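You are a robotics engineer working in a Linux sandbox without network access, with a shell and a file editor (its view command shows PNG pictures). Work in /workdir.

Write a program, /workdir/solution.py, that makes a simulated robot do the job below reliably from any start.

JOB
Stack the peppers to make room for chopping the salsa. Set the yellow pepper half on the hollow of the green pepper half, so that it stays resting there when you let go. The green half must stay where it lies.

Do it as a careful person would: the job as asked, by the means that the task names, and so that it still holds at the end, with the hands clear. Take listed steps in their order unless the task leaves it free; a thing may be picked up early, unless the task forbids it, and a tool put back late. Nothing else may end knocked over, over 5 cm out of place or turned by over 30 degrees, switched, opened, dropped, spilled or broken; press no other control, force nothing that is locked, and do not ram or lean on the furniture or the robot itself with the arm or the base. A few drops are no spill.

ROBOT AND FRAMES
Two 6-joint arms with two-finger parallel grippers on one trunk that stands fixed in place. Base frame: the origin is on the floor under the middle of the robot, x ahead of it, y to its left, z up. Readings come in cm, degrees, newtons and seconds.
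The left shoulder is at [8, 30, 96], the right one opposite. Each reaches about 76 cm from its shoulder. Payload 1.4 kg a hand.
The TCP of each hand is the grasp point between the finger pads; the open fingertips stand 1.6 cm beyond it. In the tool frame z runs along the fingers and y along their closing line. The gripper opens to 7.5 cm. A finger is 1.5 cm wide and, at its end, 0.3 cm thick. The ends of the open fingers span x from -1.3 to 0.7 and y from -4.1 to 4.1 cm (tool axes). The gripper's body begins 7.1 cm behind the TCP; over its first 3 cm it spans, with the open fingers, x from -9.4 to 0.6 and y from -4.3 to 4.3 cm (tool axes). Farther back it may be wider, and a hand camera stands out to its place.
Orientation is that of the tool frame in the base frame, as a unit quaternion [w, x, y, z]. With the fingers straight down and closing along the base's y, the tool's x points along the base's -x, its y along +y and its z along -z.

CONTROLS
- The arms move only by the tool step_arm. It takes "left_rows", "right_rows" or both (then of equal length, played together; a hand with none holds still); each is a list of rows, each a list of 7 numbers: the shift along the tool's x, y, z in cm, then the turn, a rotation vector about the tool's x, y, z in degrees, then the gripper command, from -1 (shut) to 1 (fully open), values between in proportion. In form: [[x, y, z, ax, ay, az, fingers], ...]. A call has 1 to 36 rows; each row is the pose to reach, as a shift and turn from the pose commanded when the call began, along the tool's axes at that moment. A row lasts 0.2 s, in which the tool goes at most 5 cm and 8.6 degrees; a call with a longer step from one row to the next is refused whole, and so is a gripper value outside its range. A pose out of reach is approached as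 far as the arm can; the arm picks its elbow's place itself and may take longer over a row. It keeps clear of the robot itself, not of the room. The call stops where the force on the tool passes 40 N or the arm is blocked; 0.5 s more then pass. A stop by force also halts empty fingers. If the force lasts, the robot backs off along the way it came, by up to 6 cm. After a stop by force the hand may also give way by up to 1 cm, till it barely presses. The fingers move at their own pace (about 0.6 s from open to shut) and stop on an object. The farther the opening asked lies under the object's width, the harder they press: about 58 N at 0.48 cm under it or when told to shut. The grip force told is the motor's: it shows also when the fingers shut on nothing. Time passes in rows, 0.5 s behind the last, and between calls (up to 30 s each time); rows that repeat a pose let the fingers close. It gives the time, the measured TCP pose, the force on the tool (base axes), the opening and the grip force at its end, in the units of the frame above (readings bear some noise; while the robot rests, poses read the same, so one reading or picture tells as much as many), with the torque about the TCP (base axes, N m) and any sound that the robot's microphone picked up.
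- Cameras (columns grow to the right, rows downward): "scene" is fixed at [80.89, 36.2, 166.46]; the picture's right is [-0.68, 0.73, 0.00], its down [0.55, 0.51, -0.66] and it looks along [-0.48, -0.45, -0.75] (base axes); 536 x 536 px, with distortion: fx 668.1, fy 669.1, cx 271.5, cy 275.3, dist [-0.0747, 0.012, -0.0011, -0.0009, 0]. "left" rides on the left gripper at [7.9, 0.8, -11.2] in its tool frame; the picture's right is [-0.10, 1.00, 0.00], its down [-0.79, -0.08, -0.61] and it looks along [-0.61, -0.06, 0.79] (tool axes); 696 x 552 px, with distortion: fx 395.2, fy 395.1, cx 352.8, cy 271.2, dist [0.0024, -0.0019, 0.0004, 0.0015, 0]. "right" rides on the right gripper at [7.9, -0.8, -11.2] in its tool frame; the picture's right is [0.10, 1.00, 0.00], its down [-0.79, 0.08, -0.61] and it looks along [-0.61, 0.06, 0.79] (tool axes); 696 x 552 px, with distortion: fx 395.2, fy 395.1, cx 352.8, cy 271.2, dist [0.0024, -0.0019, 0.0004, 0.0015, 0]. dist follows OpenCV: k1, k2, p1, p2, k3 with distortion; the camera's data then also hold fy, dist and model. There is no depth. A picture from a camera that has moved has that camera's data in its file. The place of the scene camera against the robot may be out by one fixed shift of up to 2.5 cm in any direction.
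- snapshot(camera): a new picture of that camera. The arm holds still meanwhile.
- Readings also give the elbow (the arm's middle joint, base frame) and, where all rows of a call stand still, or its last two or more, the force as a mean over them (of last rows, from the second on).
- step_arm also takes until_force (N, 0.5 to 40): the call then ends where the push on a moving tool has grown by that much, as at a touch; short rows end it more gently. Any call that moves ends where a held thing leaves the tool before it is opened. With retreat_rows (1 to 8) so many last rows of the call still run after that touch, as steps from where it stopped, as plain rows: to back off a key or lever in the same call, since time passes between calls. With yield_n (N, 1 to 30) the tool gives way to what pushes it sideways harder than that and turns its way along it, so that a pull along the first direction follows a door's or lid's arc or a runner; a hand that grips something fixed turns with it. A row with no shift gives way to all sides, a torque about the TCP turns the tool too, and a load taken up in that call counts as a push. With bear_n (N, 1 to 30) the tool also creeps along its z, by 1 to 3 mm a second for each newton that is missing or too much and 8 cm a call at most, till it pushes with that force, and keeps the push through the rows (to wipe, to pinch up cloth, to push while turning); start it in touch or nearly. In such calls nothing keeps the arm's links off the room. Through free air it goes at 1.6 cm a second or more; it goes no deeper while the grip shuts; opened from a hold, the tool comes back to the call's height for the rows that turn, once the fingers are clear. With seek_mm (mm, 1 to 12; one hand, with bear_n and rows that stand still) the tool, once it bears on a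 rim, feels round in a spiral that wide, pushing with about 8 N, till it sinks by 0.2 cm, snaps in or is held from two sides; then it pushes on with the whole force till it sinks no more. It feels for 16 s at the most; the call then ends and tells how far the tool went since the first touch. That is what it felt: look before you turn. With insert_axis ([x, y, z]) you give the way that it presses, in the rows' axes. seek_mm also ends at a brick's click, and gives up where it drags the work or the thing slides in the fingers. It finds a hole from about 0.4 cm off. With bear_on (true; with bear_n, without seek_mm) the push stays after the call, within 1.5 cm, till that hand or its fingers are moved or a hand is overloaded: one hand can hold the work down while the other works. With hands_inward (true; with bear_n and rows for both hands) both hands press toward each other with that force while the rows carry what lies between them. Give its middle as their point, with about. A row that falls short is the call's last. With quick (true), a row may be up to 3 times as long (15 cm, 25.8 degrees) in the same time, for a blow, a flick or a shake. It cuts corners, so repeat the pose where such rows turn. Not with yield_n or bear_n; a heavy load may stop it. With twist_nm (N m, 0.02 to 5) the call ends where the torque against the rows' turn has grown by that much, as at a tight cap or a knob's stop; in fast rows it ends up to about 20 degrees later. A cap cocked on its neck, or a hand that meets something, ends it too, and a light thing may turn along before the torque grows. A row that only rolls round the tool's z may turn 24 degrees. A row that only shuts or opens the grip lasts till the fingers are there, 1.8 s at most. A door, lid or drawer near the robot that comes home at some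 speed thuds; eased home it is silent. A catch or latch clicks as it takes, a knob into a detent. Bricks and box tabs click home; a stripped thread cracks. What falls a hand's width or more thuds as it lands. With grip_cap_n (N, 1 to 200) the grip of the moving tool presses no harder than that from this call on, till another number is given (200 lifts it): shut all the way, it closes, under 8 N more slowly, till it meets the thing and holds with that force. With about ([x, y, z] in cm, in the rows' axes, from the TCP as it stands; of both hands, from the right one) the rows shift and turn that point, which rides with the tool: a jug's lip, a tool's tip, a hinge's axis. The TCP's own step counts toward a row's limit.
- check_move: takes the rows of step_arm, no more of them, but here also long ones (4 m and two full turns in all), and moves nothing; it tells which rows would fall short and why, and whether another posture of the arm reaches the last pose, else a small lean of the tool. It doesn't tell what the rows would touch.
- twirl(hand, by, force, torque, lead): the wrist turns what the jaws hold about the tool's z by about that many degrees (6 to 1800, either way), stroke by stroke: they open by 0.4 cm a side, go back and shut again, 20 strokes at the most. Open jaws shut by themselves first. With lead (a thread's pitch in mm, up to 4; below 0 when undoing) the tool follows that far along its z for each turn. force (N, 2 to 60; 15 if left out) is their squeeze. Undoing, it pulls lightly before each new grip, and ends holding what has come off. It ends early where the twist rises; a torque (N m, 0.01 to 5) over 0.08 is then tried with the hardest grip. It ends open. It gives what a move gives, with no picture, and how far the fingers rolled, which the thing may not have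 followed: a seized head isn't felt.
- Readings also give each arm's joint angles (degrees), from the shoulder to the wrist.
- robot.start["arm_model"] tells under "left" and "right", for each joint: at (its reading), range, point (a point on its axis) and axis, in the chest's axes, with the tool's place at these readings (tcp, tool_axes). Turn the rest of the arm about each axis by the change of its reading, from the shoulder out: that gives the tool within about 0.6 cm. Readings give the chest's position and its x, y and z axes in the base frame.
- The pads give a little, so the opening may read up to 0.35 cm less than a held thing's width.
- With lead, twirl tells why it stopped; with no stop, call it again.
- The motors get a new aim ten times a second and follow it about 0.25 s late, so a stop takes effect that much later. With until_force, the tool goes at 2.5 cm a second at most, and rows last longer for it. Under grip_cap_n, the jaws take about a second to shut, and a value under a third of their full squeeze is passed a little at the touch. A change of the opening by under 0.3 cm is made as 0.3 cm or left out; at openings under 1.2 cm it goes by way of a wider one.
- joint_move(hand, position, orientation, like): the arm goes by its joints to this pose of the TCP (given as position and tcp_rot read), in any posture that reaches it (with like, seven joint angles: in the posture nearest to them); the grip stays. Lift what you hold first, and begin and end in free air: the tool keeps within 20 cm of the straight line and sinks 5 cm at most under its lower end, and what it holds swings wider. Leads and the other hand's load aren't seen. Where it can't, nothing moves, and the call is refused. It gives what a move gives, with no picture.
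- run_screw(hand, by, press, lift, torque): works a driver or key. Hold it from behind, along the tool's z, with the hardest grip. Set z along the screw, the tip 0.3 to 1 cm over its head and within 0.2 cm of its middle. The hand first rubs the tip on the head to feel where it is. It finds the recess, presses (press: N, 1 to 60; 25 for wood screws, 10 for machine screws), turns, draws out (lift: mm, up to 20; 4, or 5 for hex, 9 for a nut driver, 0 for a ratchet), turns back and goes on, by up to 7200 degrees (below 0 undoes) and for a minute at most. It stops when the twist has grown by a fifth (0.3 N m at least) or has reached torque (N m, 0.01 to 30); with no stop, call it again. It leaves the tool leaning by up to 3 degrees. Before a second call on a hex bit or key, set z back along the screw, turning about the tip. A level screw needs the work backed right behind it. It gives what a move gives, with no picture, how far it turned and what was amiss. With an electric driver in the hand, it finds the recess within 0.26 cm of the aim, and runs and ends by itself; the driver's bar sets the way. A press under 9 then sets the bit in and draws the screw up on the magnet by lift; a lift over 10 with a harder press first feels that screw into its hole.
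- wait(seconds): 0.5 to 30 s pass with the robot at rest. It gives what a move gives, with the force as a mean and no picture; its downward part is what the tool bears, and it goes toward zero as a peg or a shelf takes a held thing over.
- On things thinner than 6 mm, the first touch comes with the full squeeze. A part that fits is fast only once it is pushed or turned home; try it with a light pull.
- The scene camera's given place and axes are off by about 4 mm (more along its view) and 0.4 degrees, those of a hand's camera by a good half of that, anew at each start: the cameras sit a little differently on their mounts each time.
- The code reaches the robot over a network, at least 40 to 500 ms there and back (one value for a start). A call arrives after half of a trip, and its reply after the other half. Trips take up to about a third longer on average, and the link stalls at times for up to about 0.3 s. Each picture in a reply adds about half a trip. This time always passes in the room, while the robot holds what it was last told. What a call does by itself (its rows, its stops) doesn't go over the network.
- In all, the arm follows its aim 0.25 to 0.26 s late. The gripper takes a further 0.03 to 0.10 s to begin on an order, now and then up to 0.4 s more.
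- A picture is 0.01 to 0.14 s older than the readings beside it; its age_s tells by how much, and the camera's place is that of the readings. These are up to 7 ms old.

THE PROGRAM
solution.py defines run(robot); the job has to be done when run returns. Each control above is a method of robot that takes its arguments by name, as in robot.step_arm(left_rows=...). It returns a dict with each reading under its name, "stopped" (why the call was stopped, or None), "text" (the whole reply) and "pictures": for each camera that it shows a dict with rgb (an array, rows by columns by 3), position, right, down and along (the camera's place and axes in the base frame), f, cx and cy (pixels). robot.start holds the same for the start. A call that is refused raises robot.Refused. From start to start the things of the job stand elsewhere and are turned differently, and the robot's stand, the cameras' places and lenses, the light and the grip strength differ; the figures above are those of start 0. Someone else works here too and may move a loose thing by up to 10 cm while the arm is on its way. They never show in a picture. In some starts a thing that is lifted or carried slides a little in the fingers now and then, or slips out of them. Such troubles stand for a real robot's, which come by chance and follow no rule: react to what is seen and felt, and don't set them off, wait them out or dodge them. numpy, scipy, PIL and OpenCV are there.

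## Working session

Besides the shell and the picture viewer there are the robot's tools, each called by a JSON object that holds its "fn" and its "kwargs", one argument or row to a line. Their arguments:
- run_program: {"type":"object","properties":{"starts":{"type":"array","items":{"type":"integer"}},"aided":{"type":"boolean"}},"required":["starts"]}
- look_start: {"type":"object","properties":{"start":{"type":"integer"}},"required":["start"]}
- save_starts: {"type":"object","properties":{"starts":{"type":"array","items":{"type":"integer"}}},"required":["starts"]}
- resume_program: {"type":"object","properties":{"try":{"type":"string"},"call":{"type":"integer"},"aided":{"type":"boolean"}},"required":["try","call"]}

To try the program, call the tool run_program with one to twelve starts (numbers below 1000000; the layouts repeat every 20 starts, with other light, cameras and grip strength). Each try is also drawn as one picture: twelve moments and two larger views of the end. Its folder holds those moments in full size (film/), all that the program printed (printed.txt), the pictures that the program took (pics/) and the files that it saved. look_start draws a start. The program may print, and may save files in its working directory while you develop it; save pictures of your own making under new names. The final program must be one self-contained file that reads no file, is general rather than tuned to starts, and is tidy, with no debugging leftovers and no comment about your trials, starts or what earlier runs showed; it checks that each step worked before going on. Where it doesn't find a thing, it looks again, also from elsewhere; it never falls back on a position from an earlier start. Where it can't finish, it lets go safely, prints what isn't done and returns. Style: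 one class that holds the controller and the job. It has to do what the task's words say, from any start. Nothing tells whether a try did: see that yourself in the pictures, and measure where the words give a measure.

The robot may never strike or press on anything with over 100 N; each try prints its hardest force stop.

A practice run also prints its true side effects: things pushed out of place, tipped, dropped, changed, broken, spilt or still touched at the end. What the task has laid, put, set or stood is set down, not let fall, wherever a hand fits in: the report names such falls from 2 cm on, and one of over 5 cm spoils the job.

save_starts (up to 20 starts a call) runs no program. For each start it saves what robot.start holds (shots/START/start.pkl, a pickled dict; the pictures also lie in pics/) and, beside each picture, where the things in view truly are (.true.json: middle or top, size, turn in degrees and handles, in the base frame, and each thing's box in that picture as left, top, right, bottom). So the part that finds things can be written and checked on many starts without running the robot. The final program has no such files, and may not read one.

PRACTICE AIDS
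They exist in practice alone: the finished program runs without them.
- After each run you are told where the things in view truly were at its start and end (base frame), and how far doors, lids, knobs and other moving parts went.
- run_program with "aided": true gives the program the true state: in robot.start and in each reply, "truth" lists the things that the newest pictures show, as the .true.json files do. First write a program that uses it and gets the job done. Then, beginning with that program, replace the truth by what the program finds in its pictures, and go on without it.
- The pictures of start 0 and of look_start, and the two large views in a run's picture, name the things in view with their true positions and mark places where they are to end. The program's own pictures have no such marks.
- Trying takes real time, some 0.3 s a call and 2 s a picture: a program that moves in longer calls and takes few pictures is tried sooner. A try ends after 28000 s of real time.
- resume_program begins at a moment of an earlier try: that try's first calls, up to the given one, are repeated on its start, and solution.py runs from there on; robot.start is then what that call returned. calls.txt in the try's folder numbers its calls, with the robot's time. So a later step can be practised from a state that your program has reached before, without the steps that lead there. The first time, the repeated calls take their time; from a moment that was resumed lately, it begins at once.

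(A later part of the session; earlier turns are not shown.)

```bash
cd /workdir; cat dev/mk.sh; wc -l dev/main.py; sed -n 1,330p dev/main.py
```

```text
#!/bin/sh
# dev/mk.sh 1|0 : build the instrumented solution; dev/mk.sh final : the plain one
cd /workdir
if [ "$1" = final ]; then cp dev/main.py solution.py; else (cat dev/main.py; echo "VERBOSE=$1"; cat dev/dbg.py) > solution.py; fi
854 dev/main.py
"""Sets the yellow pepper half on the hollow of the green one.

The scene picture serves as a map of the speckled counter. Each hand picture is registered to
that map, which tells where the hand truly is, and the halves are found by fitting their outlines.
The yellow half is held softly by its two dimpled ends, the one width that fits the jaws. Where
no arm can do that and reach the green half too, it is first set down or drawn to a better spot.

Lengths are in cm and angles in degrees. Poses are 4x4 matrices, often whole arrays of them.
"""
import contextlib
import itertools

import cv2
import numpy as np
from numpy.linalg import inv, norm
from scipy import ndimage
from scipy.interpolate import CubicSpline
from scipy.optimize import least_squares
from scipy.spatial.transform import Rotation

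HANDS = {"left": 1, "right": -1}
UP = np.array([0.0, 0.0, 1.0])
FINGERS_DOWN = np.diag([-1.0, 1.0, -1.0, 1.0])
COUNTER = 90.0
OPEN = 7.5
STRADDLE = 3.0
SNUG = 1.45
GRIP_FORCE = 10
# Outline of a finger as its camera sees it: tool x, distance outward from the pad, tool z.
FINGER = np.array([[-7.0, 0, -7.0], [-3.3, 0, -2.2], [-0.55, 0, 1.55], [0.6, 0, 1.5], [0.65, 0.2, 1.45],
                   [0.65, 0.7, -1.25], [0.65, 2.1, -4.6], [0.65, 2.8, -7.0]])
PAD = np.array([-0.3, 0.0, 0.25])
# Balls that cover what stands out from the hand: middle in the tool frame, and radius.
CAMERA = np.array([[7.7, 0, -10.8, 3]])
TIPS = np.array([[0, -4, 1.2, 0.3], [0, 4, 1.2, 0.3]])
FLANKS = np.array([[x, side * y, z, 0.6] for side in (-1, 1)
                   for x, y, z in ((-3.3, 2.4, -2.2), (-5.2, 3.4, -4.6), (-9.4, 4.3, -7.1), (0.6, 3.6, -4.6))])
# The halves in mm, at even steps round their upright axis: three radii, and the height of the cut.
SHAPES = {
    "yellow": dict(
        foot=[24, 25, 25, 24, 23, 22, 23, 26, 26, 25, 28, 27],
        belly=[29, 32, 30, 32, 35, 34, 31, 32, 32, 32, 33, 34, 32, 33, 36, 35, 34, 34, 35, 36, 36, 38, 35, 29],
        rim=[32, 34, 34, 35, 38, 37, 36, 35, 36, 36, 35, 35, 32, 34, 38, 38, 38, 37, 37, 37, 39, 40, 38, 31],
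        top=[26, 29, 28, 27, 28, 29, 29, 25, 26, 30, 31, 28]),
    "green": dict(
        foot=[19, 29, 28, 28, 30, 29, 28, 24, 21, 21, 21, 17],
        belly=[32, 45, 45, 38, 34, 30, 27, 26, 34, 39, 38, 37, 42, 34, 28, 27, 27, 29, 30, 31, 32, 33, 29, 27],
        rim=[25, 40, 45, 41, 37, 36, 36, 38, 41, 43, 41, 41, 45, 41, 36, 33, 32, 32, 34, 35, 34, 30, 25, 19],
        top=[34, 33, 32, 33, 34, 33, 30, 32, 34, 35, 34, 31]),
}
HOLLOW = np.array([0.15, 0.35, 3.1])  # where the yellow half's foot rests, in the green half's frame
CARRY_HEIGHT = 4.5
MOVES = 9
GRID = 0.1
# How far a fit may shift and turn a half, along and about the half's own axes.
LYING = (2, 2, 0, 0, 0, 20)
STEADY = (0.4, 0.4, 0, 0, 0, 1)
LOOSE = (2, 2, 1.5, 12, 12, 20)
HELD = (0.2, 0, 0.7, 10, 2, 2)


def pose(shift=(0, 0, 0), yaw=0, pitch=0, roll=0):
    angles = np.stack(np.broadcast_arrays(yaw, pitch, roll), -1)
    turns = Rotation.from_euler("ZYX", angles.reshape(-1, 3), degrees=True).as_matrix()
    result = np.zeros(np.broadcast_shapes(np.shape(shift)[:-1], angles.shape[:-1]) + (4, 4))
    result[..., :3, :3] = turns.reshape(angles.shape + (3,))
    result[..., :3, 3] = shift
    result[..., 3, 3] = 1
    return result


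def place(frame):
    return frame[..., :3, 3]


def apply(frame, points):
    return points @ frame[:3, :3].T + frame[:3, 3]


def angles(frame):
    return Rotation.from_matrix(frame[..., :3, :3]).as_euler("ZYX", degrees=True)


def rotvec(frame):
    return Rotation.from_matrix(frame[..., :3, :3]).as_rotvec(degrees=True)


def tilt(frame):
    return np.degrees(np.arccos(np.clip(frame[2, 2], -1, 1)))


def bearing(vector):
    return np.degrees(np.arctan2(vector[..., 1], vector[..., 0]))


def apart(a, b):
    return norm((a - b)[..., :2], axis=-1)


def changed(frame, before, after):
    """The frame, shifted as far and turned about its own origin as much as from before to after."""
    result = after @ inv(before) @ frame
    result[..., :3, 3] = place(frame) + place(after) - place(before)
    return result


class PepperStacker:
    def __init__(self, robot):
        self.robot = robot
        self.state = dict(robot.start)
        self.chest = np.array(robot.start["chest position"], float)
        self.sent = {hand: self.reading(hand) for hand in HANDS}
        self.opening = dict.fromkeys(HANDS, OPEN)
        self.sighted = {hand: (np.eye(4), np.eye(4)) for hand in HANDS}  # last read and true pose
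        self.mount = {}  # each hand's camera in the frame of its tool
        self.calibrated = set()
        for hand in HANDS:
            view = self.view_of(robot.start["pictures"][hand])
            self.mount[hand] = inv(self.sent[hand]) @ view["pose"]
            self.see_fingers(hand, view)
        self.skins = {name: self.skin(shape) for name, shape in SHAPES.items()}
        self.halves = {}
        self.hand = None  # the hand that is at the halves
        self.held = None  # the yellow half in the frame of that hand's tool
        self.source = None  # where the held half was picked up
        self.map = self.seen = self.bare = None
        self.grid_origin = self.chest[:2] + [15, -60]

    # ---- arms ----

    def reading(self, hand):
        result = pose(self.state[hand + "_position"])
        result[:3, :3] = Rotation.from_quat(np.roll(self.state[hand + "_tcp_rot"], -1)).as_matrix()
        return result

    def tool(self, hand):
        """Where the tool truly is: its reading, put right by what its camera last saw."""
        return changed(self.reading(hand), *self.sighted[hand])

    def as_read(self, hand, tools):
        return changed(tools, *self.sighted[hand][::-1])

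    def shoulder(self, hand):
        return self.chest + [6, 30 * HANDS[hand], 0]

    def slack(self, hand, read):
        """How far the arm stays from its limits in these poses: 0 at a limit, 1 with room to adjust."""
        def dot(a, b):
            return (a * b).sum(-1)

        x, z = read[..., :3, 0], read[..., :3, 2]
        wrist = place(read) - 16.64 * z - 4.4 * x - self.shoulder(hand)
        out = wrist * [1, 1, 0] / norm(wrist[..., :2], axis=-1, keepdims=True)
        side = np.cross(UP, out)
        link = z - dot(z, side)[..., None] * side
        link /= norm(link, axis=-1, keepdims=True)
        ahead, above = dot(wrist - 7.39 * link, out) - 2, (wrist - 7.39 * link)[..., 2]
        span, upper, fore = np.hypot(ahead, above), 26.4, 25.23
        bend = np.arccos(np.clip((span ** 2 - upper ** 2 - fore ** 2) / (2 * upper * fore), -1, 1))
        forearm = np.arctan2(ahead, above) + np.arctan2(upper * np.sin(bend), fore + upper * np.cos(bend))
        pitch = np.degrees(np.arctan2(dot(link, out), link[..., 2])) % 360 - np.degrees(forearm) - 13.76
        sway = np.degrees(np.arcsin(np.clip(dot(z, side), -1, 1)))
        roll = np.degrees(np.arccos(np.clip(dot(x, np.cross(side, link)), -1, 1)))
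        return np.min([(upper + fore - span) / 2, (span - 18) / 3, ahead / 5, (88 - abs(pitch)) / 6,
                       (88 - abs(sway)) / 10, (118 - roll) / 7], axis=0)

    def play(self, hand, path, **options):
        """Runs through poses of the readings' frame, one to a row."""
        fingers = 2 * self.opening[hand] / OPEN - 1
        for first in range(0, len(path), 24):
            part = path[first:first + 24]
            steps = inv(self.sent[hand]) @ part
            rows = np.c_[place(steps), rotvec(steps), np.full(len(part), fingers)].tolist()
            reply = self.robot.step_arm(**{hand + "_rows": rows}, **options)
            self.state.update(reply)
            self.sent[hand] = part[-1]
            off = norm(place(self.reading(hand)) - place(part[-1]))
            if reply["stopped"] or "out of reach" in reply["text"] and off > 2.2:
                self.sent[hand] = self.reading(hand)
                raise RuntimeError(f"the {hand} arm stopped short: {reply['stopped'] or 'out of reach'}")

    def travel(self, hand, end, pace):
        """Goes to a pose of the readings' frame, as straight and as near to it as the joints allow."""
        start = self.sent[hand]
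        first, last = angles(start @ FINGERS_DOWN), angles(end @ FINGERS_DOWN)
        turn = (last - first + 180) % 360 - 180
        share = np.linspace(0, 1, 400)[:, None]
        inward = (self.shoulder(hand) - place(end)) * [1, 1, 0] / apart(self.shoulder(hand), place(end))
        for short, bow in itertools.product((0, 0.5, 1, 2), (0, 3, 6, 12)):
            line = place(start) + share * (place(end) - place(start))
            line += inward * (short * share + bow * np.sin(np.pi * share) * min(1, abs(turn).max() / 45))
            paths = [pose(line, *(first + timing * (turn + [extra, 0, 0])).T) @ FINGERS_DOWN
                     for timing in (share, 1 - (1 - share) ** 3, share ** 3)
                     for extra in ((0, 360, -360) if abs(turn[0]) > 90 else (0,))]
            path = max(paths, key=lambda way: min(0.5, self.slack(hand, way[8:]).min().round(2)))
            if self.slack(hand, path).min() > min(0.05, self.slack(hand, start) - 0.05):
                break
        else:
            raise RuntimeError(f"the {hand} arm cannot reach that far")
        steps = inv(path[:-1]) @ path[1:]
        length = np.cumsum(np.maximum(norm(place(steps), axis=1) / pace, norm(rotvec(steps), axis=1) / 6.5))
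        eased = np.sin(np.linspace(0, np.pi / 2, int(1.6 * length[-1]) + 2)[1:]) ** 2
        self.play(hand, path[np.minimum(1 + np.searchsorted(length, eased * length[-1]), len(path) - 1)])

    def go(self, hand, tool, pace=3.5):
        self.travel(hand, self.as_read(hand, tool), pace)

    def settle(self, hand, tool, within, lead=1.6):
        """Works the tool to a near pose against the joints' friction; it never aims farther than `lead` past it."""
        for _ in range(4):
            if self.is_at(hand, tool, within):
                break
            aim = changed(self.sent[hand], self.tool(hand), tool)
            past = place(aim) - place(self.as_read(hand, tool))
            aim[:3, 3] -= past - np.clip(past, -lead, lead)
            self.travel(hand, aim, 1.2)

    def is_at(self, hand, tool, within):
        """Is the tool that near the pose along the closing line, across it and in height?"""
        now, closing = self.tool(hand), tool[:3, 1]
        error = np.array([closing, np.cross(closing, UP), UP]) @ (place(now) - place(tool))
        return (abs(error) < within).all() and norm(rotvec(inv(now) @ tool)) < 3.5

    def set_fingers(self, hand, opening):
        self.opening[hand] = opening
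        self.play(hand, np.array([self.sent[hand]] * 4), grip_cap_n=GRIP_FORCE if opening <= SNUG else 200)

    def withdraw(self):
        """Takes both hands up and out to their sides, clear of the counter and of the scene camera."""
        for hand, side in HANDS.items():
            home = pose(self.shoulder(hand) + [14, 24 * side, 6], 60 * side, -20) @ FINGERS_DOWN
            if norm(place(self.sent[hand]) - place(home)) > 4:
                rise = min(8, COUNTER + 10 - place(self.sent[hand])[2])
                if rise > 1:
                    self.travel(hand, pose(rise * UP) @ self.sent[hand], 2.5)
                self.opening[hand] = OPEN
                self.travel(hand, home, 3.5)
                if norm(place(self.reading(hand)) - place(home)) > 0.8:
                    self.sent[hand] = self.reading(hand)

    # ---- pictures ----

    @staticmethod
    def view_of(picture):
        rgb, eye = picture["rgb"], pose(picture["position"])
        eye[:3, :3] = Rotation.from_matrix([picture["right"], picture["down"], picture["along"]]).as_matrix().T
        lens = np.array([[picture["f"], 0, picture["cx"]], [0, picture["fy"], picture["cy"]], [0, 0, 1]])
        return dict(rgb=rgb, pose=eye, lens=lens, dist=np.array(picture["dist"], float),
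                    shade=np.log(rgb.mean(2, dtype=np.float32) + 10), hidden=np.zeros(rgb.shape[:2], bool))

    @staticmethod
    def project(view, points):
        local = apply(inv(view["pose"]), points)
        flat = local[..., :2] / np.maximum(local[..., 2:], 0.5)
        r2 = np.minimum((flat ** 2).sum(-1, keepdims=True), 2)
        k1, k2, p1, p2 = view["dist"][:4]
        flat = flat * (1 + k1 * r2 + k2 * r2 ** 2 + 2 * (flat @ [p2, p1])[..., None]) + r2 * [p2, p1]
        return flat * view["lens"].diagonal()[:2] + view["lens"][:2, 2]

    @staticmethod
    def point_at(view, pixel, height):
        flat = cv2.undistortPoints(np.array([[pixel]], float), view["lens"], view["dist"])
        ray, eye = view["pose"][:3, :3] @ np.append(flat, 1), place(view["pose"])
        return eye + ray * (height - eye[2]) / min(ray[2], -0.05)

    @staticmethod
    def paint(view, outlines):
        mask = np.zeros(view["rgb"].shape[:2], np.uint8)
        for outline in outlines:
            cv2.fillPoly(mask, [np.int32(np.round(outline * 8))], 1, shift=3)
        return mask > 0

    @staticmethod
    def sample(image, pixels, order=1, **border):
        return ndimage.map_coordinates(image, [pixels[..., 1], pixels[..., 0]], order=order, **border)

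    @staticmethod
    def colour_masks(rgb):
        """Yellow and green patches, once the light's tint is taken from the grey things around them."""
        image = cv2.GaussianBlur(rgb.astype(np.float32), (0, 0), 1.0) + 6
        small = cv2.resize(image, None, fx=1 / 8, fy=1 / 8, interpolation=cv2.INTER_AREA)
        r, g, b = np.moveaxis(small, 2, 0)
        grey = (g < 1.75 * b) & (g < 1.05 * r) & (r < 1.38 * g) & (g > 55)
        tint = cv2.GaussianBlur(small * (grey / g)[..., None], (0, 0), 5) + 1e-3
        image /= cv2.resize(tint / tint[..., 1:2], image.shape[1::-1])
        h, s, v = np.moveaxis(cv2.cvtColor(image, cv2.COLOR_RGB2HSV), 2, 0)
        cores = {"yellow": (h > 37) & (h < 62) & (s > 0.68), "green": (h > 76) & (h < 140) & (s > 0.45)}
        fringes = {"yellow": (h < 90) & ((h > 28) & (s > 0.64) | (h > 44) & (s > 0.24) & (s * v > 40)),
                   "green": (h > 55) & (h < 150) & ((s > 0.24) | (s * v > 16))}
        box = np.ones((3, 3))
        away = {name: ndimage.distance_transform_edt(~ndimage.binary_opening(core, box))
                for name, core in cores.items()}
        nearest = np.minimum(np.minimum(*away.values()), 15)
        masks = {}
        for name, fringe in fringes.items():
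            mask = np.uint8(fringe & (away[name] <= nearest))
            widest_gap = 1 + 2 * max(3, int(0.07 * np.sqrt(mask.sum())))
            disc = cv2.getStructuringElement(cv2.MORPH_ELLIPSE, (widest_gap, widest_gap))
            mask = cv2.morphologyEx(mask, cv2.MORPH_CLOSE, disc)
            masks[name] = ndimage.binary_opening(ndimage.binary_fill_holes(mask), box)
        return masks

    def look(self, camera):
        """Takes a picture. A hand's picture also brings the true place of that hand up to date."""
        view = self.view_of(self.robot.snapshot(camera=camera)["pictures"][camera])
        if camera in HANDS:
            self.see_fingers(camera, view)
            view["pose"] = self.tool(camera) @ self.mount[camera]
            if self.register(view, place(self.tool(camera))):
                self.sighted[camera] = self.reading(camera), view["pose"] @ inv(self.mount[camera])
        return self.segment(view)

    def segment(self, view):
        """Adds each half's patches to a view, and where something else may hide that half."""
        masks = self.colour_masks(view["rgb"])
        glare = ndimage.binary_closing(view["rgb"].min(2) > 170, iterations=2)
        covered = {"yellow": ndimage.binary_erosion(masks["green"], iterations=4),
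                   "green": ndimage.binary_dilation(masks["yellow"], iterations=4)}
        for name, mask in masks.items():
            distance = ndimage.distance_transform_edt(~mask) - ndimage.distance_transform_edt(mask)
            view[name] = dict(blobs=ndimage.label(mask)[0], distance=distance, glare=glare & (distance > 2),
                              hidden=view["hidden"] | covered[name])
        return view

    def see_fingers(self, hand, view):
        """Finds once from the fingers' dark outline how the camera sits, and marks what they hide."""
        gap = self.state[hand + "_finger_gap"]
        fingers = np.array([(FINGER + [0, gap / 2, 0]) * [1, side, 1] for side in (-1, 1)])
        view["pose"] = self.mount[hand]
        if hand not in self.calibrated and gap > OPEN - 0.3:
```

```bash
cd /workdir; sed -n 330,900p dev/main.py
```

```text
        if hand not in self.calibrated and gap > OPEN - 0.3:
            corners, share = fingers[:, 1:-1, None], np.linspace(0, 1, 14, endpoint=False)[:, None]
            points = corners[:, :-1] * (1 - share) + corners[:, 1:] * share
            edges = np.diff(self.project(view, corners), axis=1)
            outward = edges[..., ::-1] * [1.5, -1.5] / norm(edges, axis=-1, keepdims=True)
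            outward[0] *= -1
            shade, shift = cv2.GaussianBlur(view["shade"], (0, 0), 1), np.zeros(3)
            grid = np.array(list(itertools.product(range(-6, 7), repeat=3))) * [1, 1, 2] @ view["pose"][:3, :3].T
            for step in (0.1, 0.025):
                shifts = shift + step * grid
                pixels = self.project(view, points + shifts[:, None, None, None])
                contrast = self.sample(shade, pixels + outward) - self.sample(shade, pixels - outward)
                scores = np.clip(contrast, -0.5, 0.5).mean((1, 2, 3))
                shift = shifts[scores.argmax()]
            if scores.max() > 0.3:
                self.calibrated.add(hand)
                view["pose"] = self.mount[hand] = pose(-shift) @ self.mount[hand]
        body = np.array([[0.6, -9, -5.6], [0.6, 9, -5.6], [-6, 9, -11], [-6, -9, -11]])
        outlines = [self.project(view, part) for part in (*fingers, body)]
        view["hidden"] = ndimage.binary_dilation(self.paint(view, outlines), iterations=4)

    def from_above(self, view, xs, ys):
        """For each point of a grid on the counter, its pixel in the view."""
        return self.project(view, np.stack(np.broadcast_arrays(xs[:, None], ys, COUNTER), -1))

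    def speckles(self, view, grid):
        """The counter's pattern on a grid, evened out; zero where the view does not show it."""
        pixels = self.from_above(view, *grid)
        image = self.sample(view["shade"], pixels, mode="nearest")
        image = cv2.GaussianBlur(image, (0, 0), 1.5) - cv2.GaussianBlur(image, (0, 0), 6)
        image /= np.sqrt(cv2.GaussianBlur(image ** 2, (0, 0), 12)) + 0.01
        return image * self.sample(np.uint8(~view["hidden"]), pixels, order=0)

    @staticmethod
    def pair_up(seen, mapped, reach):
        """The middle cells of patches of one pattern, each with the cell within reach where the other is most alike."""
        size, pairs, mapped = 37, [], np.pad(mapped, reach)
        for i, j in itertools.product(range(0, len(seen) - size, 14), repeat=2):
            patch = seen[i:i + size, j:j + size]
            if np.count_nonzero(patch) > 0.9 * patch.size:
                around = mapped[i:i + size + 2 * reach, j:j + size + 2 * reach]
                _, score, _, (column, row) = cv2.minMaxLoc(cv2.matchTemplate(around, patch, cv2.TM_CCORR))
                if score > 0.2 * patch.size:
                    pairs.append([[i, j], [i + row - reach, j + column - reach]])
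        return np.reshape(pairs, (-1, 2, 2)) + size // 2

    def register(self, view, centre):
        """Puts a hand camera's pose right by matching the counter's pattern round a point to the map."""
        grid = centre[:2, None] + np.arange(-22, 22, GRID)
        mapped, trial = self.speckles(self.map, grid), dict(view)
        for reach, tolerance, least in ((70, 0.35, 12), (12, 0.15, 35)):
            pairs = grid[:, 0] + GRID * self.pair_up(self.speckles(trial, grid), mapped, reach)
            if len(pairs) < least:
                return False
            agree = cv2.findHomography(pairs[:, 0], pairs[:, 1], cv2.RANSAC, tolerance, maxIters=20000)[1].ravel() > 0
            if agree.sum() < least:
                return False
            seen, true = np.insert(pairs[agree], 2, COUNTER, axis=2).swapaxes(0, 1).copy()
            guess = inv(trial["pose"])
            _, turn, shift = cv2.solvePnP(true, self.project(trial, seen), view["lens"], view["dist"],
                                          cv2.Rodrigues(guess[:3, :3])[0], guess[:3, 3:].copy(), True)
            found = pose(shift.ravel())
            found[:3, :3] = cv2.Rodrigues(turn)[0]
            trial["pose"] = inv(found)
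        change = found @ view["pose"]
        if norm(place(change)) > 7 or norm(rotvec(change)) > 14:
            return False
        view["pose"] = trial["pose"]
        return True

    def find_bare_counter(self):
        """Marks on a grid what the map shows, and where that is bare counter or the yellow half."""
        pixels = self.from_above(self.map, *(self.grid_origin[n] + GRID * np.arange(count)
                                             for n, count in enumerate((800, 1200))))
        self.seen = self.sample(np.ones(self.map["shade"].shape), pixels, order=0) > 0
        colour = np.dstack([self.sample(plane, pixels, mode="nearest") for plane in self.map["rgb"].transpose(2, 0, 1)])
        shade = np.log(colour.mean(2, dtype=np.float32) + 40)
        grain = cv2.cornerMinEigenVal(cv2.GaussianBlur(shade, (0, 0), 1.5) - cv2.GaussianBlur(shade, (0, 0), 5), 11)
        speckled = self.seen & (grain > 0.09 * np.percentile(grain[self.seen], 80))
        speckled = cv2.medianBlur(np.uint8(speckled), 9) > 0
        # Light may make the counter much warmer or cooler, but hardly greener.
        tone = np.log(cv2.medianBlur(colour, 15) + 10.0) @ np.array([[1.3, 0, -1.3], [2, -4, 2]]).T
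        yellow = ndimage.binary_dilation(self.silhouette(self.map, "yellow", self.halves["yellow"]), iterations=10)
        self.bare = speckled & (norm(tone - np.median(tone[speckled], axis=0), axis=2) < 1)
        self.bare |= self.sample(np.uint8(yellow), pixels, order=0) > 0

    def room(self, points, unseen):
        """How far the counter is bare round these points. What the map does not show counts as `unseen`."""
        bare = ndimage.binary_closing(np.where(self.seen, self.bare, unseen), iterations=3)
        distance = GRID * cv2.distanceTransform(np.uint8(bare), cv2.DIST_L2, 5)
        return self.sample(distance, (points[..., :2] - self.grid_origin)[..., ::-1] / GRID)

    # ---- the halves ----

    @staticmethod
    def skin(shape):
        """Rings of points on a half's outside, from its foot at the origin up to its rim."""
        around = np.radians(np.arange(0, 360, 5))
        rings = {name: CubicSpline(np.linspace(0, 2 * np.pi, len(mm) + 1), mm + mm[:1], bc_type="periodic")(around) / 10
                 for name, mm in shape.items()}
        profile = CubicSpline(np.sqrt([0, 0.15, 0.6, 1]), [0 * around, rings["foot"], rings["belly"], rings["rim"]])
        levels = np.linspace(0.1, 1, 10)
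        radii = profile(levels)
        return np.stack([radii * np.cos(around), radii * np.sin(around), levels[:, None] ** 2 * rings["top"]], -1)

    def silhouette(self, view, name, frame):
        rings = self.project(view, apply(frame, self.skins[name]))
        sections = np.concatenate([rings[:, :36], rings[::-1, 36:]]).swapaxes(0, 1)
        return self.paint(view, [*rings, *sections])

    def fit(self, views, name, guess, spread):
        """The pose near a guess at which a half's outline best follows its patch in the views."""
        skin, free, middle = self.skins[name], np.flatnonzero(spread), pose(2 * UP)

        def posed(x):
            change = np.zeros(6)
            change[free] = x * np.take(spread, free)
            return guess @ middle @ pose(change[:3], *change[:2:-1]) @ inv(middle)

        def misses(x, edges, tolerance):
            frame, terms = posed(x), [x]
            for view, edge in edges:
                pixels = self.project(view, apply(frame, edge))
                pixel_size = norm(place(frame) - place(view["pose"])) / view["lens"][0, 0]
                miss = (self.sample(view[name]["distance"], pixels, mode="nearest") + 1) * pixel_size / tolerance
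                terms.append(np.sign(miss) * np.sqrt(np.log1p(miss ** 2) / len(edge)) * 70 * tolerance)
            return np.concatenate(terms)

        x = np.zeros(len(free))
        for tolerance in (0.6, 0.25, 0.1):
            edges = []
            for view in views:
                pixels = self.project(view, apply(posed(x), skin))
                inner = cv2.erode(np.uint8(self.silhouette(view, name, posed(x))), np.ones((3, 3)))
                edge = skin[self.sample(inner | view[name]["hidden"], pixels, order=0, cval=1) == 0]
                if len(edge) >= 15:
                    edges.append((view, edge))
            x = least_squares(misses, x, max_nfev=8, ftol=1e-3, args=(edges, tolerance)).x
        return posed(x)

    def match(self, views, name, frame):
        """How well a half at this pose agrees with its patch, in the worst view that shows it; 0 if none does."""
        scores, agreed = [], 0
        for view in views:
            pixels, layer = self.project(view, apply(frame, self.skins[name])), view[name]
            if (self.sample(np.uint8(~layer["hidden"]), pixels, order=0) > 0).mean() > 0.2:
                model = self.silhouette(view, name, frame)
                patch = np.isin(layer["blobs"], layer["blobs"][model]) & (layer["blobs"] > 0)
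                patch &= cv2.dilate(np.uint8(model), np.ones((41, 41))) > 0
                wrong = ((model ^ patch) & ~layer["hidden"]) * np.where(layer["glare"], 0.3, 1)
                scores.append(1 - wrong.sum() / (model | patch).sum())
                agreed = max(agreed, (model & patch).sum() / model.sum())
        return min(scores) if agreed > 0.12 else 0

    def rib(self, view, frame):
        """How clearly a bright line shows where the yellow half at this pose has its rib."""
        across, along = np.meshgrid(np.arange(-13, 4) / 10, np.arange(-18, 19) / 10)
        pixels = self.project(view, apply(frame, np.dstack([along, across, np.full(along.shape, 1.9)])))
        profile = self.sample(view["shade"], pixels).mean(0)
        return (profile[5:-5] - np.maximum(profile[:-10], profile[10:])).max()

    def track(self, views, name, spread, least=0.85):
        """Refines a half's pose; tells whether it is still about where it was."""
        if name not in self.halves:
            return False
        frame = self.fit(views, name, self.halves[name], spread)
        if self.match(views, name, frame) < least:
            return False
        self.halves[name] = frame
        return True

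    def search(self, views, name, spread):
        """Tries a half at every turn on each patch of its colour and size that lies within reach."""
        def merit(frame):
            ribs = sum(self.rib(view, frame) for view in views) if name == "yellow" else 0
            return self.match(views, name, frame) + 0.15 * ribs

        for view in views:
            blobs, found = view[name]["blobs"], []
            for label in range(1, blobs.max() + 1):
                foot = self.point_at(view, ndimage.center_of_mass(blobs == label)[::-1], COUNTER + 2) - 2 * UP
                if min(apart(foot, self.shoulder(hand)) for hand in HANDS) > 76:
                    continue
                if 0.35 < (blobs == label).sum() / (self.silhouette(view, name, pose(foot)).sum() + 1) < 1.7:
                    found += [self.fit(views, name, pose(foot, yaw), spread) for yaw in range(0, 360, 30)]
            found = [frame for frame in found if self.match(views, name, frame) > 0.82]
            if found:
                self.halves[name] = max(found, key=merit)
                return True
        return False

    def locate(self, views, name):
        """Finds a half anew. It takes a hand's view to tell whether the yellow one is off the counter."""
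        if name == "green" or views[0] is self.map:
            return self.track(views, name, LYING) or self.search(views, name, LYING)
        if not (self.track(views, name, LOOSE) or self.search(views, name, LOOSE)):
            return False
        frame = self.halves[name]
        if place(frame)[2] < COUNTER + 0.8 and tilt(frame) < 25:
            self.halves[name] = self.fit(views, name, pose([*place(frame)[:2], COUNTER], angles(frame)[0]), LYING)
        return True

    def confirm(self, view):
        """Finds the yellow half from close by. Glare can mislead one view, so the map has a say where it agrees."""
        if not self.is_lying():
            return self.track([view], "yellow", STEADY)
        if self.search([view, self.map], "yellow", LYING) and self.track([view], "yellow", LYING):
            return True
        return self.search([view], "yellow", LYING)

    def peek(self, point):
        """A picture of a point on the counter from above, taken by the nearer hand."""
        hand = min(HANDS, key=lambda name: apart(point, self.shoulder(name)))
        out = point - self.shoulder(hand)
        short = np.arange(4, 50)[:, None] * out * [1, 1, 0] / norm(out[:2])
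        tools = pose(point - short + 13 * UP, bearing(out), -30) @ FINGERS_DOWN
        self.go(hand, tools[np.argmax(self.slack(hand, self.as_read(hand, tools)) > 0.5)])
        view = self.look(hand)
        self.withdraw()
        return view

    def survey(self, views):
        """Finds both halves with the hands out of the way, and looks from elsewhere if need be."""
        self.withdraw()
        self.map = self.look("scene")
        missing = [name for name in ("green", "yellow") if not self.locate([*views, self.map], name)]
        if not (missing or views) and apart(*map(place, self.halves.values())) < 9:
            missing = ["yellow"]
        lookouts = [place(self.halves[name]) for name in sorted(self.halves, key=missing.count, reverse=True)]
        lookouts += [self.chest + [52, y, 0] for y in (12, -12, 35, -35)]
        while missing:
            if not lookouts:
                raise RuntimeError(f"the {missing[0]} half is not to be seen")
            view = self.peek(np.append(lookouts.pop(0)[:2], COUNTER))
            missing = [name for name in missing
                       if not (self.locate([view, self.map], name) or self.locate([view], name))]

    def hollow(self):
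        return apply(self.halves["green"], HOLLOW)

    def is_lying(self):
        return place(self.halves["yellow"])[2] < COUNTER + 0.1 and tilt(self.halves["yellow"]) < 1

    def is_stacked(self):
        yellow = self.halves["yellow"]
        return (apart(apply(yellow, UP), self.hollow()) < 1.5 and tilt(yellow) < 25
                and place(yellow)[2] > COUNTER + 1.7)

    # ---- planning ----

    @staticmethod
    def grips():
        """Ways to hold the yellow half by its ends, as tools in its frame, and how awkward each is."""
        side, skew, slant, lean = np.array(list(itertools.product(
            (90, -90), (0, -6, 6), (0, -8, 8), range(15, 46, 5))), float).T
        height = (2.4 + abs(slant) / 40)[:, None] * UP
        tools = pose(height, side + skew, 0, slant) @ pose(pitch=-lean) @ FINGERS_DOWN @ pose(-PAD)
        return tools, abs(skew) / 4 + abs(slant) / 3 + ((lean - 20) / 15) ** 2

    def hooks(self):
        """Ways to straddle the yellow half's wall away from its rib, as tools in its frame."""
        rim, tools = self.skins["yellow"][-1], []
        for index, side, lean in itertools.product([*range(12, 29, 2), *range(46, 61, 2)], (90, -90), (25, 32, 40, 47)):
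            heading = bearing(np.cross(UP, rim[index + 4] - rim[index - 4]))
            wall = pose(rim[index], heading) @ pose([0.5, 0, -0.7], pitch=-lean) @ pose([0.35, 0, 0])
            tools.append(wall @ FINGERS_DOWN @ pose(yaw=side) @ pose([0.3, 0, -0.55]))
        return np.array(tools)

    @staticmethod
    def raised(tools, up, back=0):
        result = tools.copy()
        result[..., :3, 3] += up * UP - back * tools[..., :3, 2]
        return result

    def strain(self, hand, tools, up=6):
        """The cost of reaching these poses and of rising from them; endless where that fails."""
        read = self.as_read(hand, tools)
        slack = np.min([self.slack(hand, read), self.slack(hand, self.raised(read, up)) + 1,
                        self.slack(hand, self.raised(read, 3, 5)) + 0.2], axis=0)
        return np.where(slack > 0.6, np.maximum(0, 1.8 - slack) ** 2 * 1.5, np.inf)

    def crowding(self, tools, balls, near_edge, deepest=1):
        """The cost of parts of the hand coming low over the green half or over anything else on the counter."""
        points = balls[:, :3] @ tools[..., :3, :3].swapaxes(-1, -2) + place(tools)[..., None, :]
        room = np.where(points[..., 0] > near_edge, self.room(points, True), np.inf)
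        room = np.minimum(room, apart(points, self.hollow()) - 6)
        depth = (balls[:, 3] - np.maximum(room, points[..., 2] - COUNTER - 4.5)).max(-1)
        return np.where(depth < deepest, 12 * np.maximum(depth, 0), np.inf)

    def detour(self, hand, tools):
        """The cost of giving up the hand, or the way it is turned, that is already at the yellow half."""
        if hand != self.hand:
            return 2 * bool(self.hand)
        return norm(rotvec(inv(self.tool(hand)) @ tools), axis=1) / 90

    def plan(self):
        """The next move: its hand, its kind, the tool in the yellow half's frame, and where the half goes."""
        yellow, (grips, awkward) = self.halves["yellow"], self.grips()
        here, yaw = place(yellow), angles(yellow)[0]
        spots = np.array([[here[0] + x, here[1] + y, COUNTER] for x in range(-18, 10, 3) for y in range(-24, 25, 3)])
        spots = spots[(self.room(spots, False) > 5.5) & (apart(spots, self.hollow()) > 12)]
        spots = spots[np.argsort(apart(spots, here))[:90]]
        rests = pose(np.r_[[here], spots][:, None], yaw + np.arange(0, 360, 20))
        rests[0, 0] = yellow
        cramped = np.maximum(0, 8 - self.room(place(rests[:, 0]), False)) / 2
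        tools = rests[:, :, None] @ grips
        near_edge = place(rests)[..., 0].min()
        awkward = awkward + self.crowding(tools, CAMERA, near_edge)
        awkward[0, 0] += self.crowding(tools[0, 0], TIPS, near_edge, np.inf)
        # Costs by hand, spot, turn of the half and grip; the first spot and turn are the present ones.
        hold = np.array([self.strain(hand, tools) + awkward for hand in HANDS])
        goals = pose(self.hollow(), np.arange(0, 360, 10))[:, None] @ grips
        finish = np.array([self.strain(hand, goals, 3).min(0) for hand in HANDS])
        direct = hold + finish[:, None, None]
        onward = hold + (direct.min((0, 3)) + 4 + cramped[:, None] + apart(place(rests), here) / 15)[:, :, None]
        onward[:, 0] = np.inf
        relay = hold + onward.min((1, 2), keepdims=True)
        prospect = np.minimum(direct, relay)[:, :, 0].min((0, 2))
        hooks = self.hooks()
        pull = (here - place(rests[1:, 0])) / (apart(here, place(rests[1:, 0]))[:, None] + 1e-6)
        headings = (yellow @ hooks)[:, :3, 2] * [1, 1, 0]
        in_line = pull @ (headings / norm(headings, axis=1, keepdims=True)).T
        way_free = self.room(np.array([(here + spots) / 2, (here + 3 * spots) / 4]), False).min(0) > 4.5
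        effort = np.where((in_line > 0.8) & way_free[:, None], 10 * (1 - in_line), np.inf)
        effort += ((prospect + cramped)[1:] + 6 + apart(spots, here) / 5)[:, None] + 2 * (norm(headings, axis=1) > 0.7)
        way = rests[1:, :1] + np.linspace(0, 1, 6)[:, None, None, None, None] * (yellow - rests[1:, :1])
        effort += self.crowding(way @ hooks, np.r_[CAMERA, FLANKS], near_edge).max(0)
        options = []
        for n, hand in enumerate(HANDS):
            stack, shift = (costs[n, 0, 0] + self.detour(hand, tools[0, 0]) for costs in (direct, relay))
            options.append((stack.min(), hand, "stack", grips[stack.argmin()], None))
            rest = rests[np.unravel_index(onward[n, ..., shift.argmin()].argmin(), rests.shape[:2])]
            options.append((shift.min(), hand, "shift", grips[shift.argmin()], rest))
            if len(spots) and here[2] < COUNTER + 1.5:
                draw = effort + self.strain(hand, yellow @ hooks, 0) + self.strain(hand, rests[1:, :1] @ hooks, 0)
                draw += self.detour(hand, yellow @ hooks)
                spot, hook = np.unravel_index(draw.argmin(), draw.shape)
                options.append((draw.min(), hand, "draw", hooks[hook], rests[spot + 1, 0]))
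        cost, *move = min(options, key=lambda option: option[0])
        if not np.isfinite(cost):
            raise RuntimeError("the pepper halves are out of reach")
        return move

    # ---- the job ----

    def line_up(self, grip, up, back, within):
        """Brings the tool to a pose by the yellow half, watching that the half stays where it is."""
        before = place(self.halves["yellow"])
        for _ in range(4):
            self.settle(self.hand, self.raised(self.halves["yellow"] @ grip, up, back), 0.7 * np.array(within))
            found = self.track([self.look(self.hand)], "yellow", STEADY, 0.75)
            if not found or apart(place(self.halves["yellow"]), before) > 0.9:
                raise RuntimeError("the yellow half has moved")
            if self.is_at(self.hand, self.raised(self.halves["yellow"] @ grip, up, back), within):
                return
        raise RuntimeError("the fingers do not line up with the yellow half")

    def approach(self):
        """Chooses the next move and brings its hand over the yellow half."""
        self.find_bare_counter()
        self.hand, _, grip, _ = self.plan()
        for _ in range(4):
            self.go(self.hand, self.raised(self.halves["yellow"] @ grip, 3, 5))
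            if not self.confirm(self.look(self.hand)):
                raise RuntimeError("the yellow half has moved")
            hand, kind, grip, rest = self.plan()
            change = inv(self.tool(hand)) @ self.raised(self.halves["yellow"] @ grip, 3, 5)
            if hand != self.hand:
                self.withdraw()
                self.hand = hand
            elif norm(place(change)) < 3 and norm(rotvec(change)) < 20:
                return kind, grip, rest
        raise RuntimeError("no hand gets over the yellow half")

    def draw(self, hook, rest):
        """Slides the yellow half along the counter, with its wall loosely between the fingers."""
        self.set_fingers(self.hand, STRADDLE)
        self.line_up(hook, 0, 3.2, (0.3, 0.5, 0.5))
        self.settle(self.hand, self.raised(self.halves["yellow"] @ hook, 0, 1.6), (0.3, 0.5, 0.4))
        self.line_up(hook, 0, 0, (0.45, 0.6, 0.45))
        with contextlib.suppress(RuntimeError):  # the arm reports a loss if the loose wall shifts between the pads
            self.set_fingers(self.hand, SNUG)
        self.go(self.hand, self.raised(rest @ hook, 0.15), 1.2)
        self.halves["yellow"] = rest

    def pick(self, grip):
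        """Takes the yellow half by its ends and lifts it."""
        self.line_up(grip, 3, 0, (0.17, 0.5, 0.7))
        self.line_up(grip, 0, 0, (0.45, 0.6, 0.45))
        self.set_fingers(self.hand, 0)
        if self.is_lying() or self.source is None:
            self.source = place(self.halves["yellow"])
        self.held = inv(self.tool(self.hand)) @ self.halves["yellow"]
        self.watch()
        self.level(CARRY_HEIGHT)

    def is_holding(self):
        return self.held is not None and 5.3 < self.state[self.hand + "_finger_gap"] < 7.3

    def watch(self):
        """Checks that the hand still holds the yellow half, and sees how it sits in the fingers."""
        view = self.look(self.hand)
        self.halves["yellow"] = self.tool(self.hand) @ self.held
        if not (self.is_holding() and self.track([view], "yellow", HELD, 0.7)):
            raise RuntimeError("the yellow half is not in the fingers")
        self.held = inv(self.tool(self.hand)) @ self.halves["yellow"]
        return view

    def foot(self):
        """The point under the held half's middle on which it would stand."""
        return apply(self.tool(self.hand) @ self.held, 2 * UP) - 2 * UP

    def holding_at(self, foot, yaw=0):
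        """The tool, turned by yaw from how it stands, that brings the held half's foot to a point."""
        return pose(foot, yaw) @ pose(-self.foot()) @ self.tool(self.hand)

    def level(self, height):
        """Brings the held half to a height over the counter, also if it slides on the way."""
        for _ in range(3):
            self.settle(self.hand, self.holding_at(np.append(self.foot()[:2], COUNTER + height)), (1, 1, 0.35))
            view = self.watch()
            if self.foot()[2] > COUNTER + height - 0.6:
                return view
        raise RuntimeError("the yellow half does not come up")

    def find_green(self, view):
        """Looks for the green half past the held one, and then with the scene camera."""
        if not (self.track([view], "green", LYING) or self.locate([self.look("scene")], "green")
                or self.search([view], "green", LYING)):
            raise RuntimeError("the green half is not to be seen")

    def carry(self):
        """Takes the held half to just short of the green one, turned so that the arm can go on and set it there."""
        yaws = np.arange(-180, 180, 10)
        costs = self.strain(self.hand, self.holding_at(self.hollow(), yaws), 3) + abs(yaws) / 200
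        if not np.isfinite(costs.min()):
            raise RuntimeError("the green half is out of this hand's reach")
        yaw, back = yaws[costs.argmin()], (self.foot() - self.hollow()) * [1, 1, 0]
        if norm(back) > 10 or abs(yaw) > 10:
            stops = self.hollow() + back * np.minimum(1, np.arange(8, -1, -1) / norm(back))[:, None]
            stops[:, 2] = COUNTER + CARRY_HEIGHT
            tools = self.holding_at(stops, yaw)
            self.go(self.hand, tools[np.argmax(self.slack(self.hand, self.as_read(self.hand, tools)) > 0.4)], 1.8)

    def stack(self):
        """Brings the held half over the green one's rim and lowers it onto the hollow."""
        for _ in range(7):
            if apart(self.foot(), self.hollow()) > 2:
                self.carry()
                self.level(CARRY_HEIGHT + 0.8)
                self.go(self.hand, self.holding_at(self.hollow() + 2.2 * UP), 1.5)
            else:
                self.settle(self.hand, self.holding_at(self.hollow() + 1.2 * UP), (0.25, 0.25, 0.5))
            self.find_green(self.watch())
            if apart(self.foot(), self.hollow()) < 0.5:
                self.lower(self.hollow())
                return
        raise RuntimeError("the yellow half does not line up with the green one")

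    def shift(self, foot, yaw=0):
        """Sets the held half down on the counter."""
        self.go(self.hand, self.holding_at(foot + CARRY_HEIGHT * UP, yaw), 1.8)
        self.watch()
        self.lower(foot)

    def lower(self, foot):
        self.settle(self.hand, self.holding_at(foot + 0.2 * UP), (0.4, 0.4, 0.3), 1.0)
        self.halves["yellow"] = self.tool(self.hand) @ self.held

    def let_go(self):
        """Frees the yellow half from the fingers, and backs the hand off."""
        hand, self.held = self.hand, None
        if self.opening[hand] in (0, OPEN):
            self.set_fingers(hand, OPEN)
            self.travel(hand, self.raised(self.sent[hand], 2.5, 0.5), 1.2)
            self.travel(hand, self.raised(self.sent[hand], 1.5, 4.5), 2)
        else:
            self.set_fingers(hand, STRADDLE)
            self.travel(hand, self.raised(self.sent[hand], 1.5, 6), 1.5)
        self.hand = None
        return self.look(hand)

    def move(self):
        """Makes the next move, and returns the hand's view of its outcome."""
        kind, grip, rest = self.approach()
        if kind == "draw":
            self.draw(grip, rest)
        elif kind == "shift":
            self.pick(grip)
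            self.shift(place(rest), angles(rest)[0] - angles(self.halves["yellow"])[0])
        else:
            self.pick(grip)
            self.stack()
        return self.let_go()

    def recover(self):
        """Sets down what is still held where it came from, and gets the hand free."""
        with contextlib.suppress(RuntimeError, self.robot.Refused):
            if self.is_holding():
                self.shift(self.source)
        with contextlib.suppress(RuntimeError, self.robot.Refused):
            if self.hand:
                self.let_go()
        self.hand = self.held = None
        self.halves.pop("yellow", None)

    def run(self):
        views = []
        for count in range(MOVES + 1):
            try:
                self.survey(views)
                if self.is_stacked():
                    print("The yellow half rests on the hollow of the green half.")
                    return
                if count < MOVES:
                    views = [self.move()]
            except (RuntimeError, self.robot.Refused) as problem:
                print(f"A step failed: {problem}.")
                views = []
                self.recover()
        print("Not done: the yellow half is not seen to rest on the green half.")


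def run(robot):
    PepperStacker(robot).run()
```

```bash
cd /workdir; sh dev/mk.sh 1; tail -5 solution.py; cat dev/dbg.py | head -80
```

```text
def run(robot):
    spy = Spy(robot)
    try: Dbg(spy).run()
    except Exception as e: print('CRASH', repr(e), __import__('traceback').format_exc()[-500:] if not isinstance(e, RuntimeError) else '')
    finally: pickle.dump((robot.start, spy.log), open('log.pkl', 'wb'))

import pickle, time as _time
np.set_printoptions(precision=2, suppress=True, linewidth=200)
LOG = open('log.txt', 'w')
_print = print
def print(*a, **k):
    _print(*a, **k)
    if 'file' not in k: _print('>>>', *a, file=LOG, flush=True)
class Spy:
    def __init__(s, robot): s.r = robot; s.start = robot.start; s.Refused = robot.Refused; s.truth = {}; s.log = []; s.n = 0
    def __getattr__(s, name):
        def call(**k):
            rep = getattr(s.r, name)(**k); s.n += 1; s.log.append((name, k, rep))
            if 'pictures' in rep and rep['pictures']: s.truth = {t['name'].split()[0]: t for t in rep.get('truth', []) if 'pepper half' in t['name']}
            return rep
        return call
class Dbg(PepperStacker):
    pic = 0
    def P(s, *a): print(f"[{s.robot.n}|{s.state['time_s']}]", *a, file=LOG, flush=True)
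    def play(s, hand, path, **o):
        try: super().play(hand, path, **o)
        finally:
            r = s.reading(hand)
            if VERBOSE: s.P('  mv', hand[0], len(path), 'tool', place(s.tool(hand)), 'lag', place(r) - place(s.sent[hand]), 'gap', s.state[hand + '_finger_gap'], s.state[hand + '_gripper_force'], 'F', s.state[hand + '_ft_force'], [v for k, v in s.state.items() if 'sound' in k or 'heard' in k] or '')
    def look(s, c):
        v = super().look(c); v['cam'] = c
        if c in HANDS:
            a, b = s.sighted[c]
            if VERBOSE or v.get('landmarks', 0) < 80: s.P('  look', c, v.get('landmarks'), 'fix', place(b) - place(a), rotvec(b @ inv(a)), 'mount', place(s.mount[c]))
        return v
    def register(s, view, centre):
        ok = super().register(view, centre); view['landmarks'] = 999 * ok; return ok
    def show(s, tag, views, name, ok):
        f = s.halves.get(name); t = s.robot.truth.get(name)
        if f is None: s.P(tag, name, 'none'); return
        s.P(tag, name, ok, [v['cam'][0] for v in views], 'mid', apply(f, (1.5 if name == 'yellow' else 1.8) * UP), 'yaw', round(angles(f)[0]), 'tilt', round(tilt(f)), 'iou', np.array([s.match([v], name, f) for v in views]), *(['| TRUE', t['centre'], t.get('yaw'), t.get('tilt')] if t else []))
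        for v in views:
            im = v.setdefault('draw', v['rgb'].copy())
            cv2.drawContours(im, cv2.findContours(np.uint8(v['hidden']), 0, 1)[0], -1, (255, 0, 0))
            uv = s.project(v, apply(f, s.skins[name])); cv2.drawContours(im, cv2.findContours(np.uint8(s.silhouette(v, name, f)), 0, 1)[0], -1, (255, 0, 255))
            cv2.polylines(im, [np.int32(uv[-1])], True, (0, 255, 255))
            cv2.imwrite(f"v{v.setdefault('n', s.robot.n):03d}.jpg", im[..., ::-1])
    def track(s, views, name, *a):
        ok = super().track(views, name, *a)
        if name in s.halves: s.show('track', views, name, ok)
        return ok
    def search(s, views, name, spread):
        ok = super().search(views, name, spread); s.show('search', views, name, ok); return ok
    def plan(s):
        m = super().plan(); T = s.halves['yellow'] @ m[2]
        s.P('PLAN', m[0], m[1], 'ypr', angles(T @ FINGERS_DOWN), 'slack', round(float(s.slack(m[0], s.as_read(m[0], T))), 1), '' if m[3] is None else (place(m[3]), round(angles(m[3])[0])))
        return m
def run(robot):
    spy = Spy(robot)
    try: Dbg(spy).run()
    except Exception as e: print('CRASH', repr(e), __import__('traceback').format_exc()[-500:] if not isinstance(e, RuntimeError) else '')
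    finally: pickle.dump((robot.start, spy.log), open('log.pkl', 'wb'))
```

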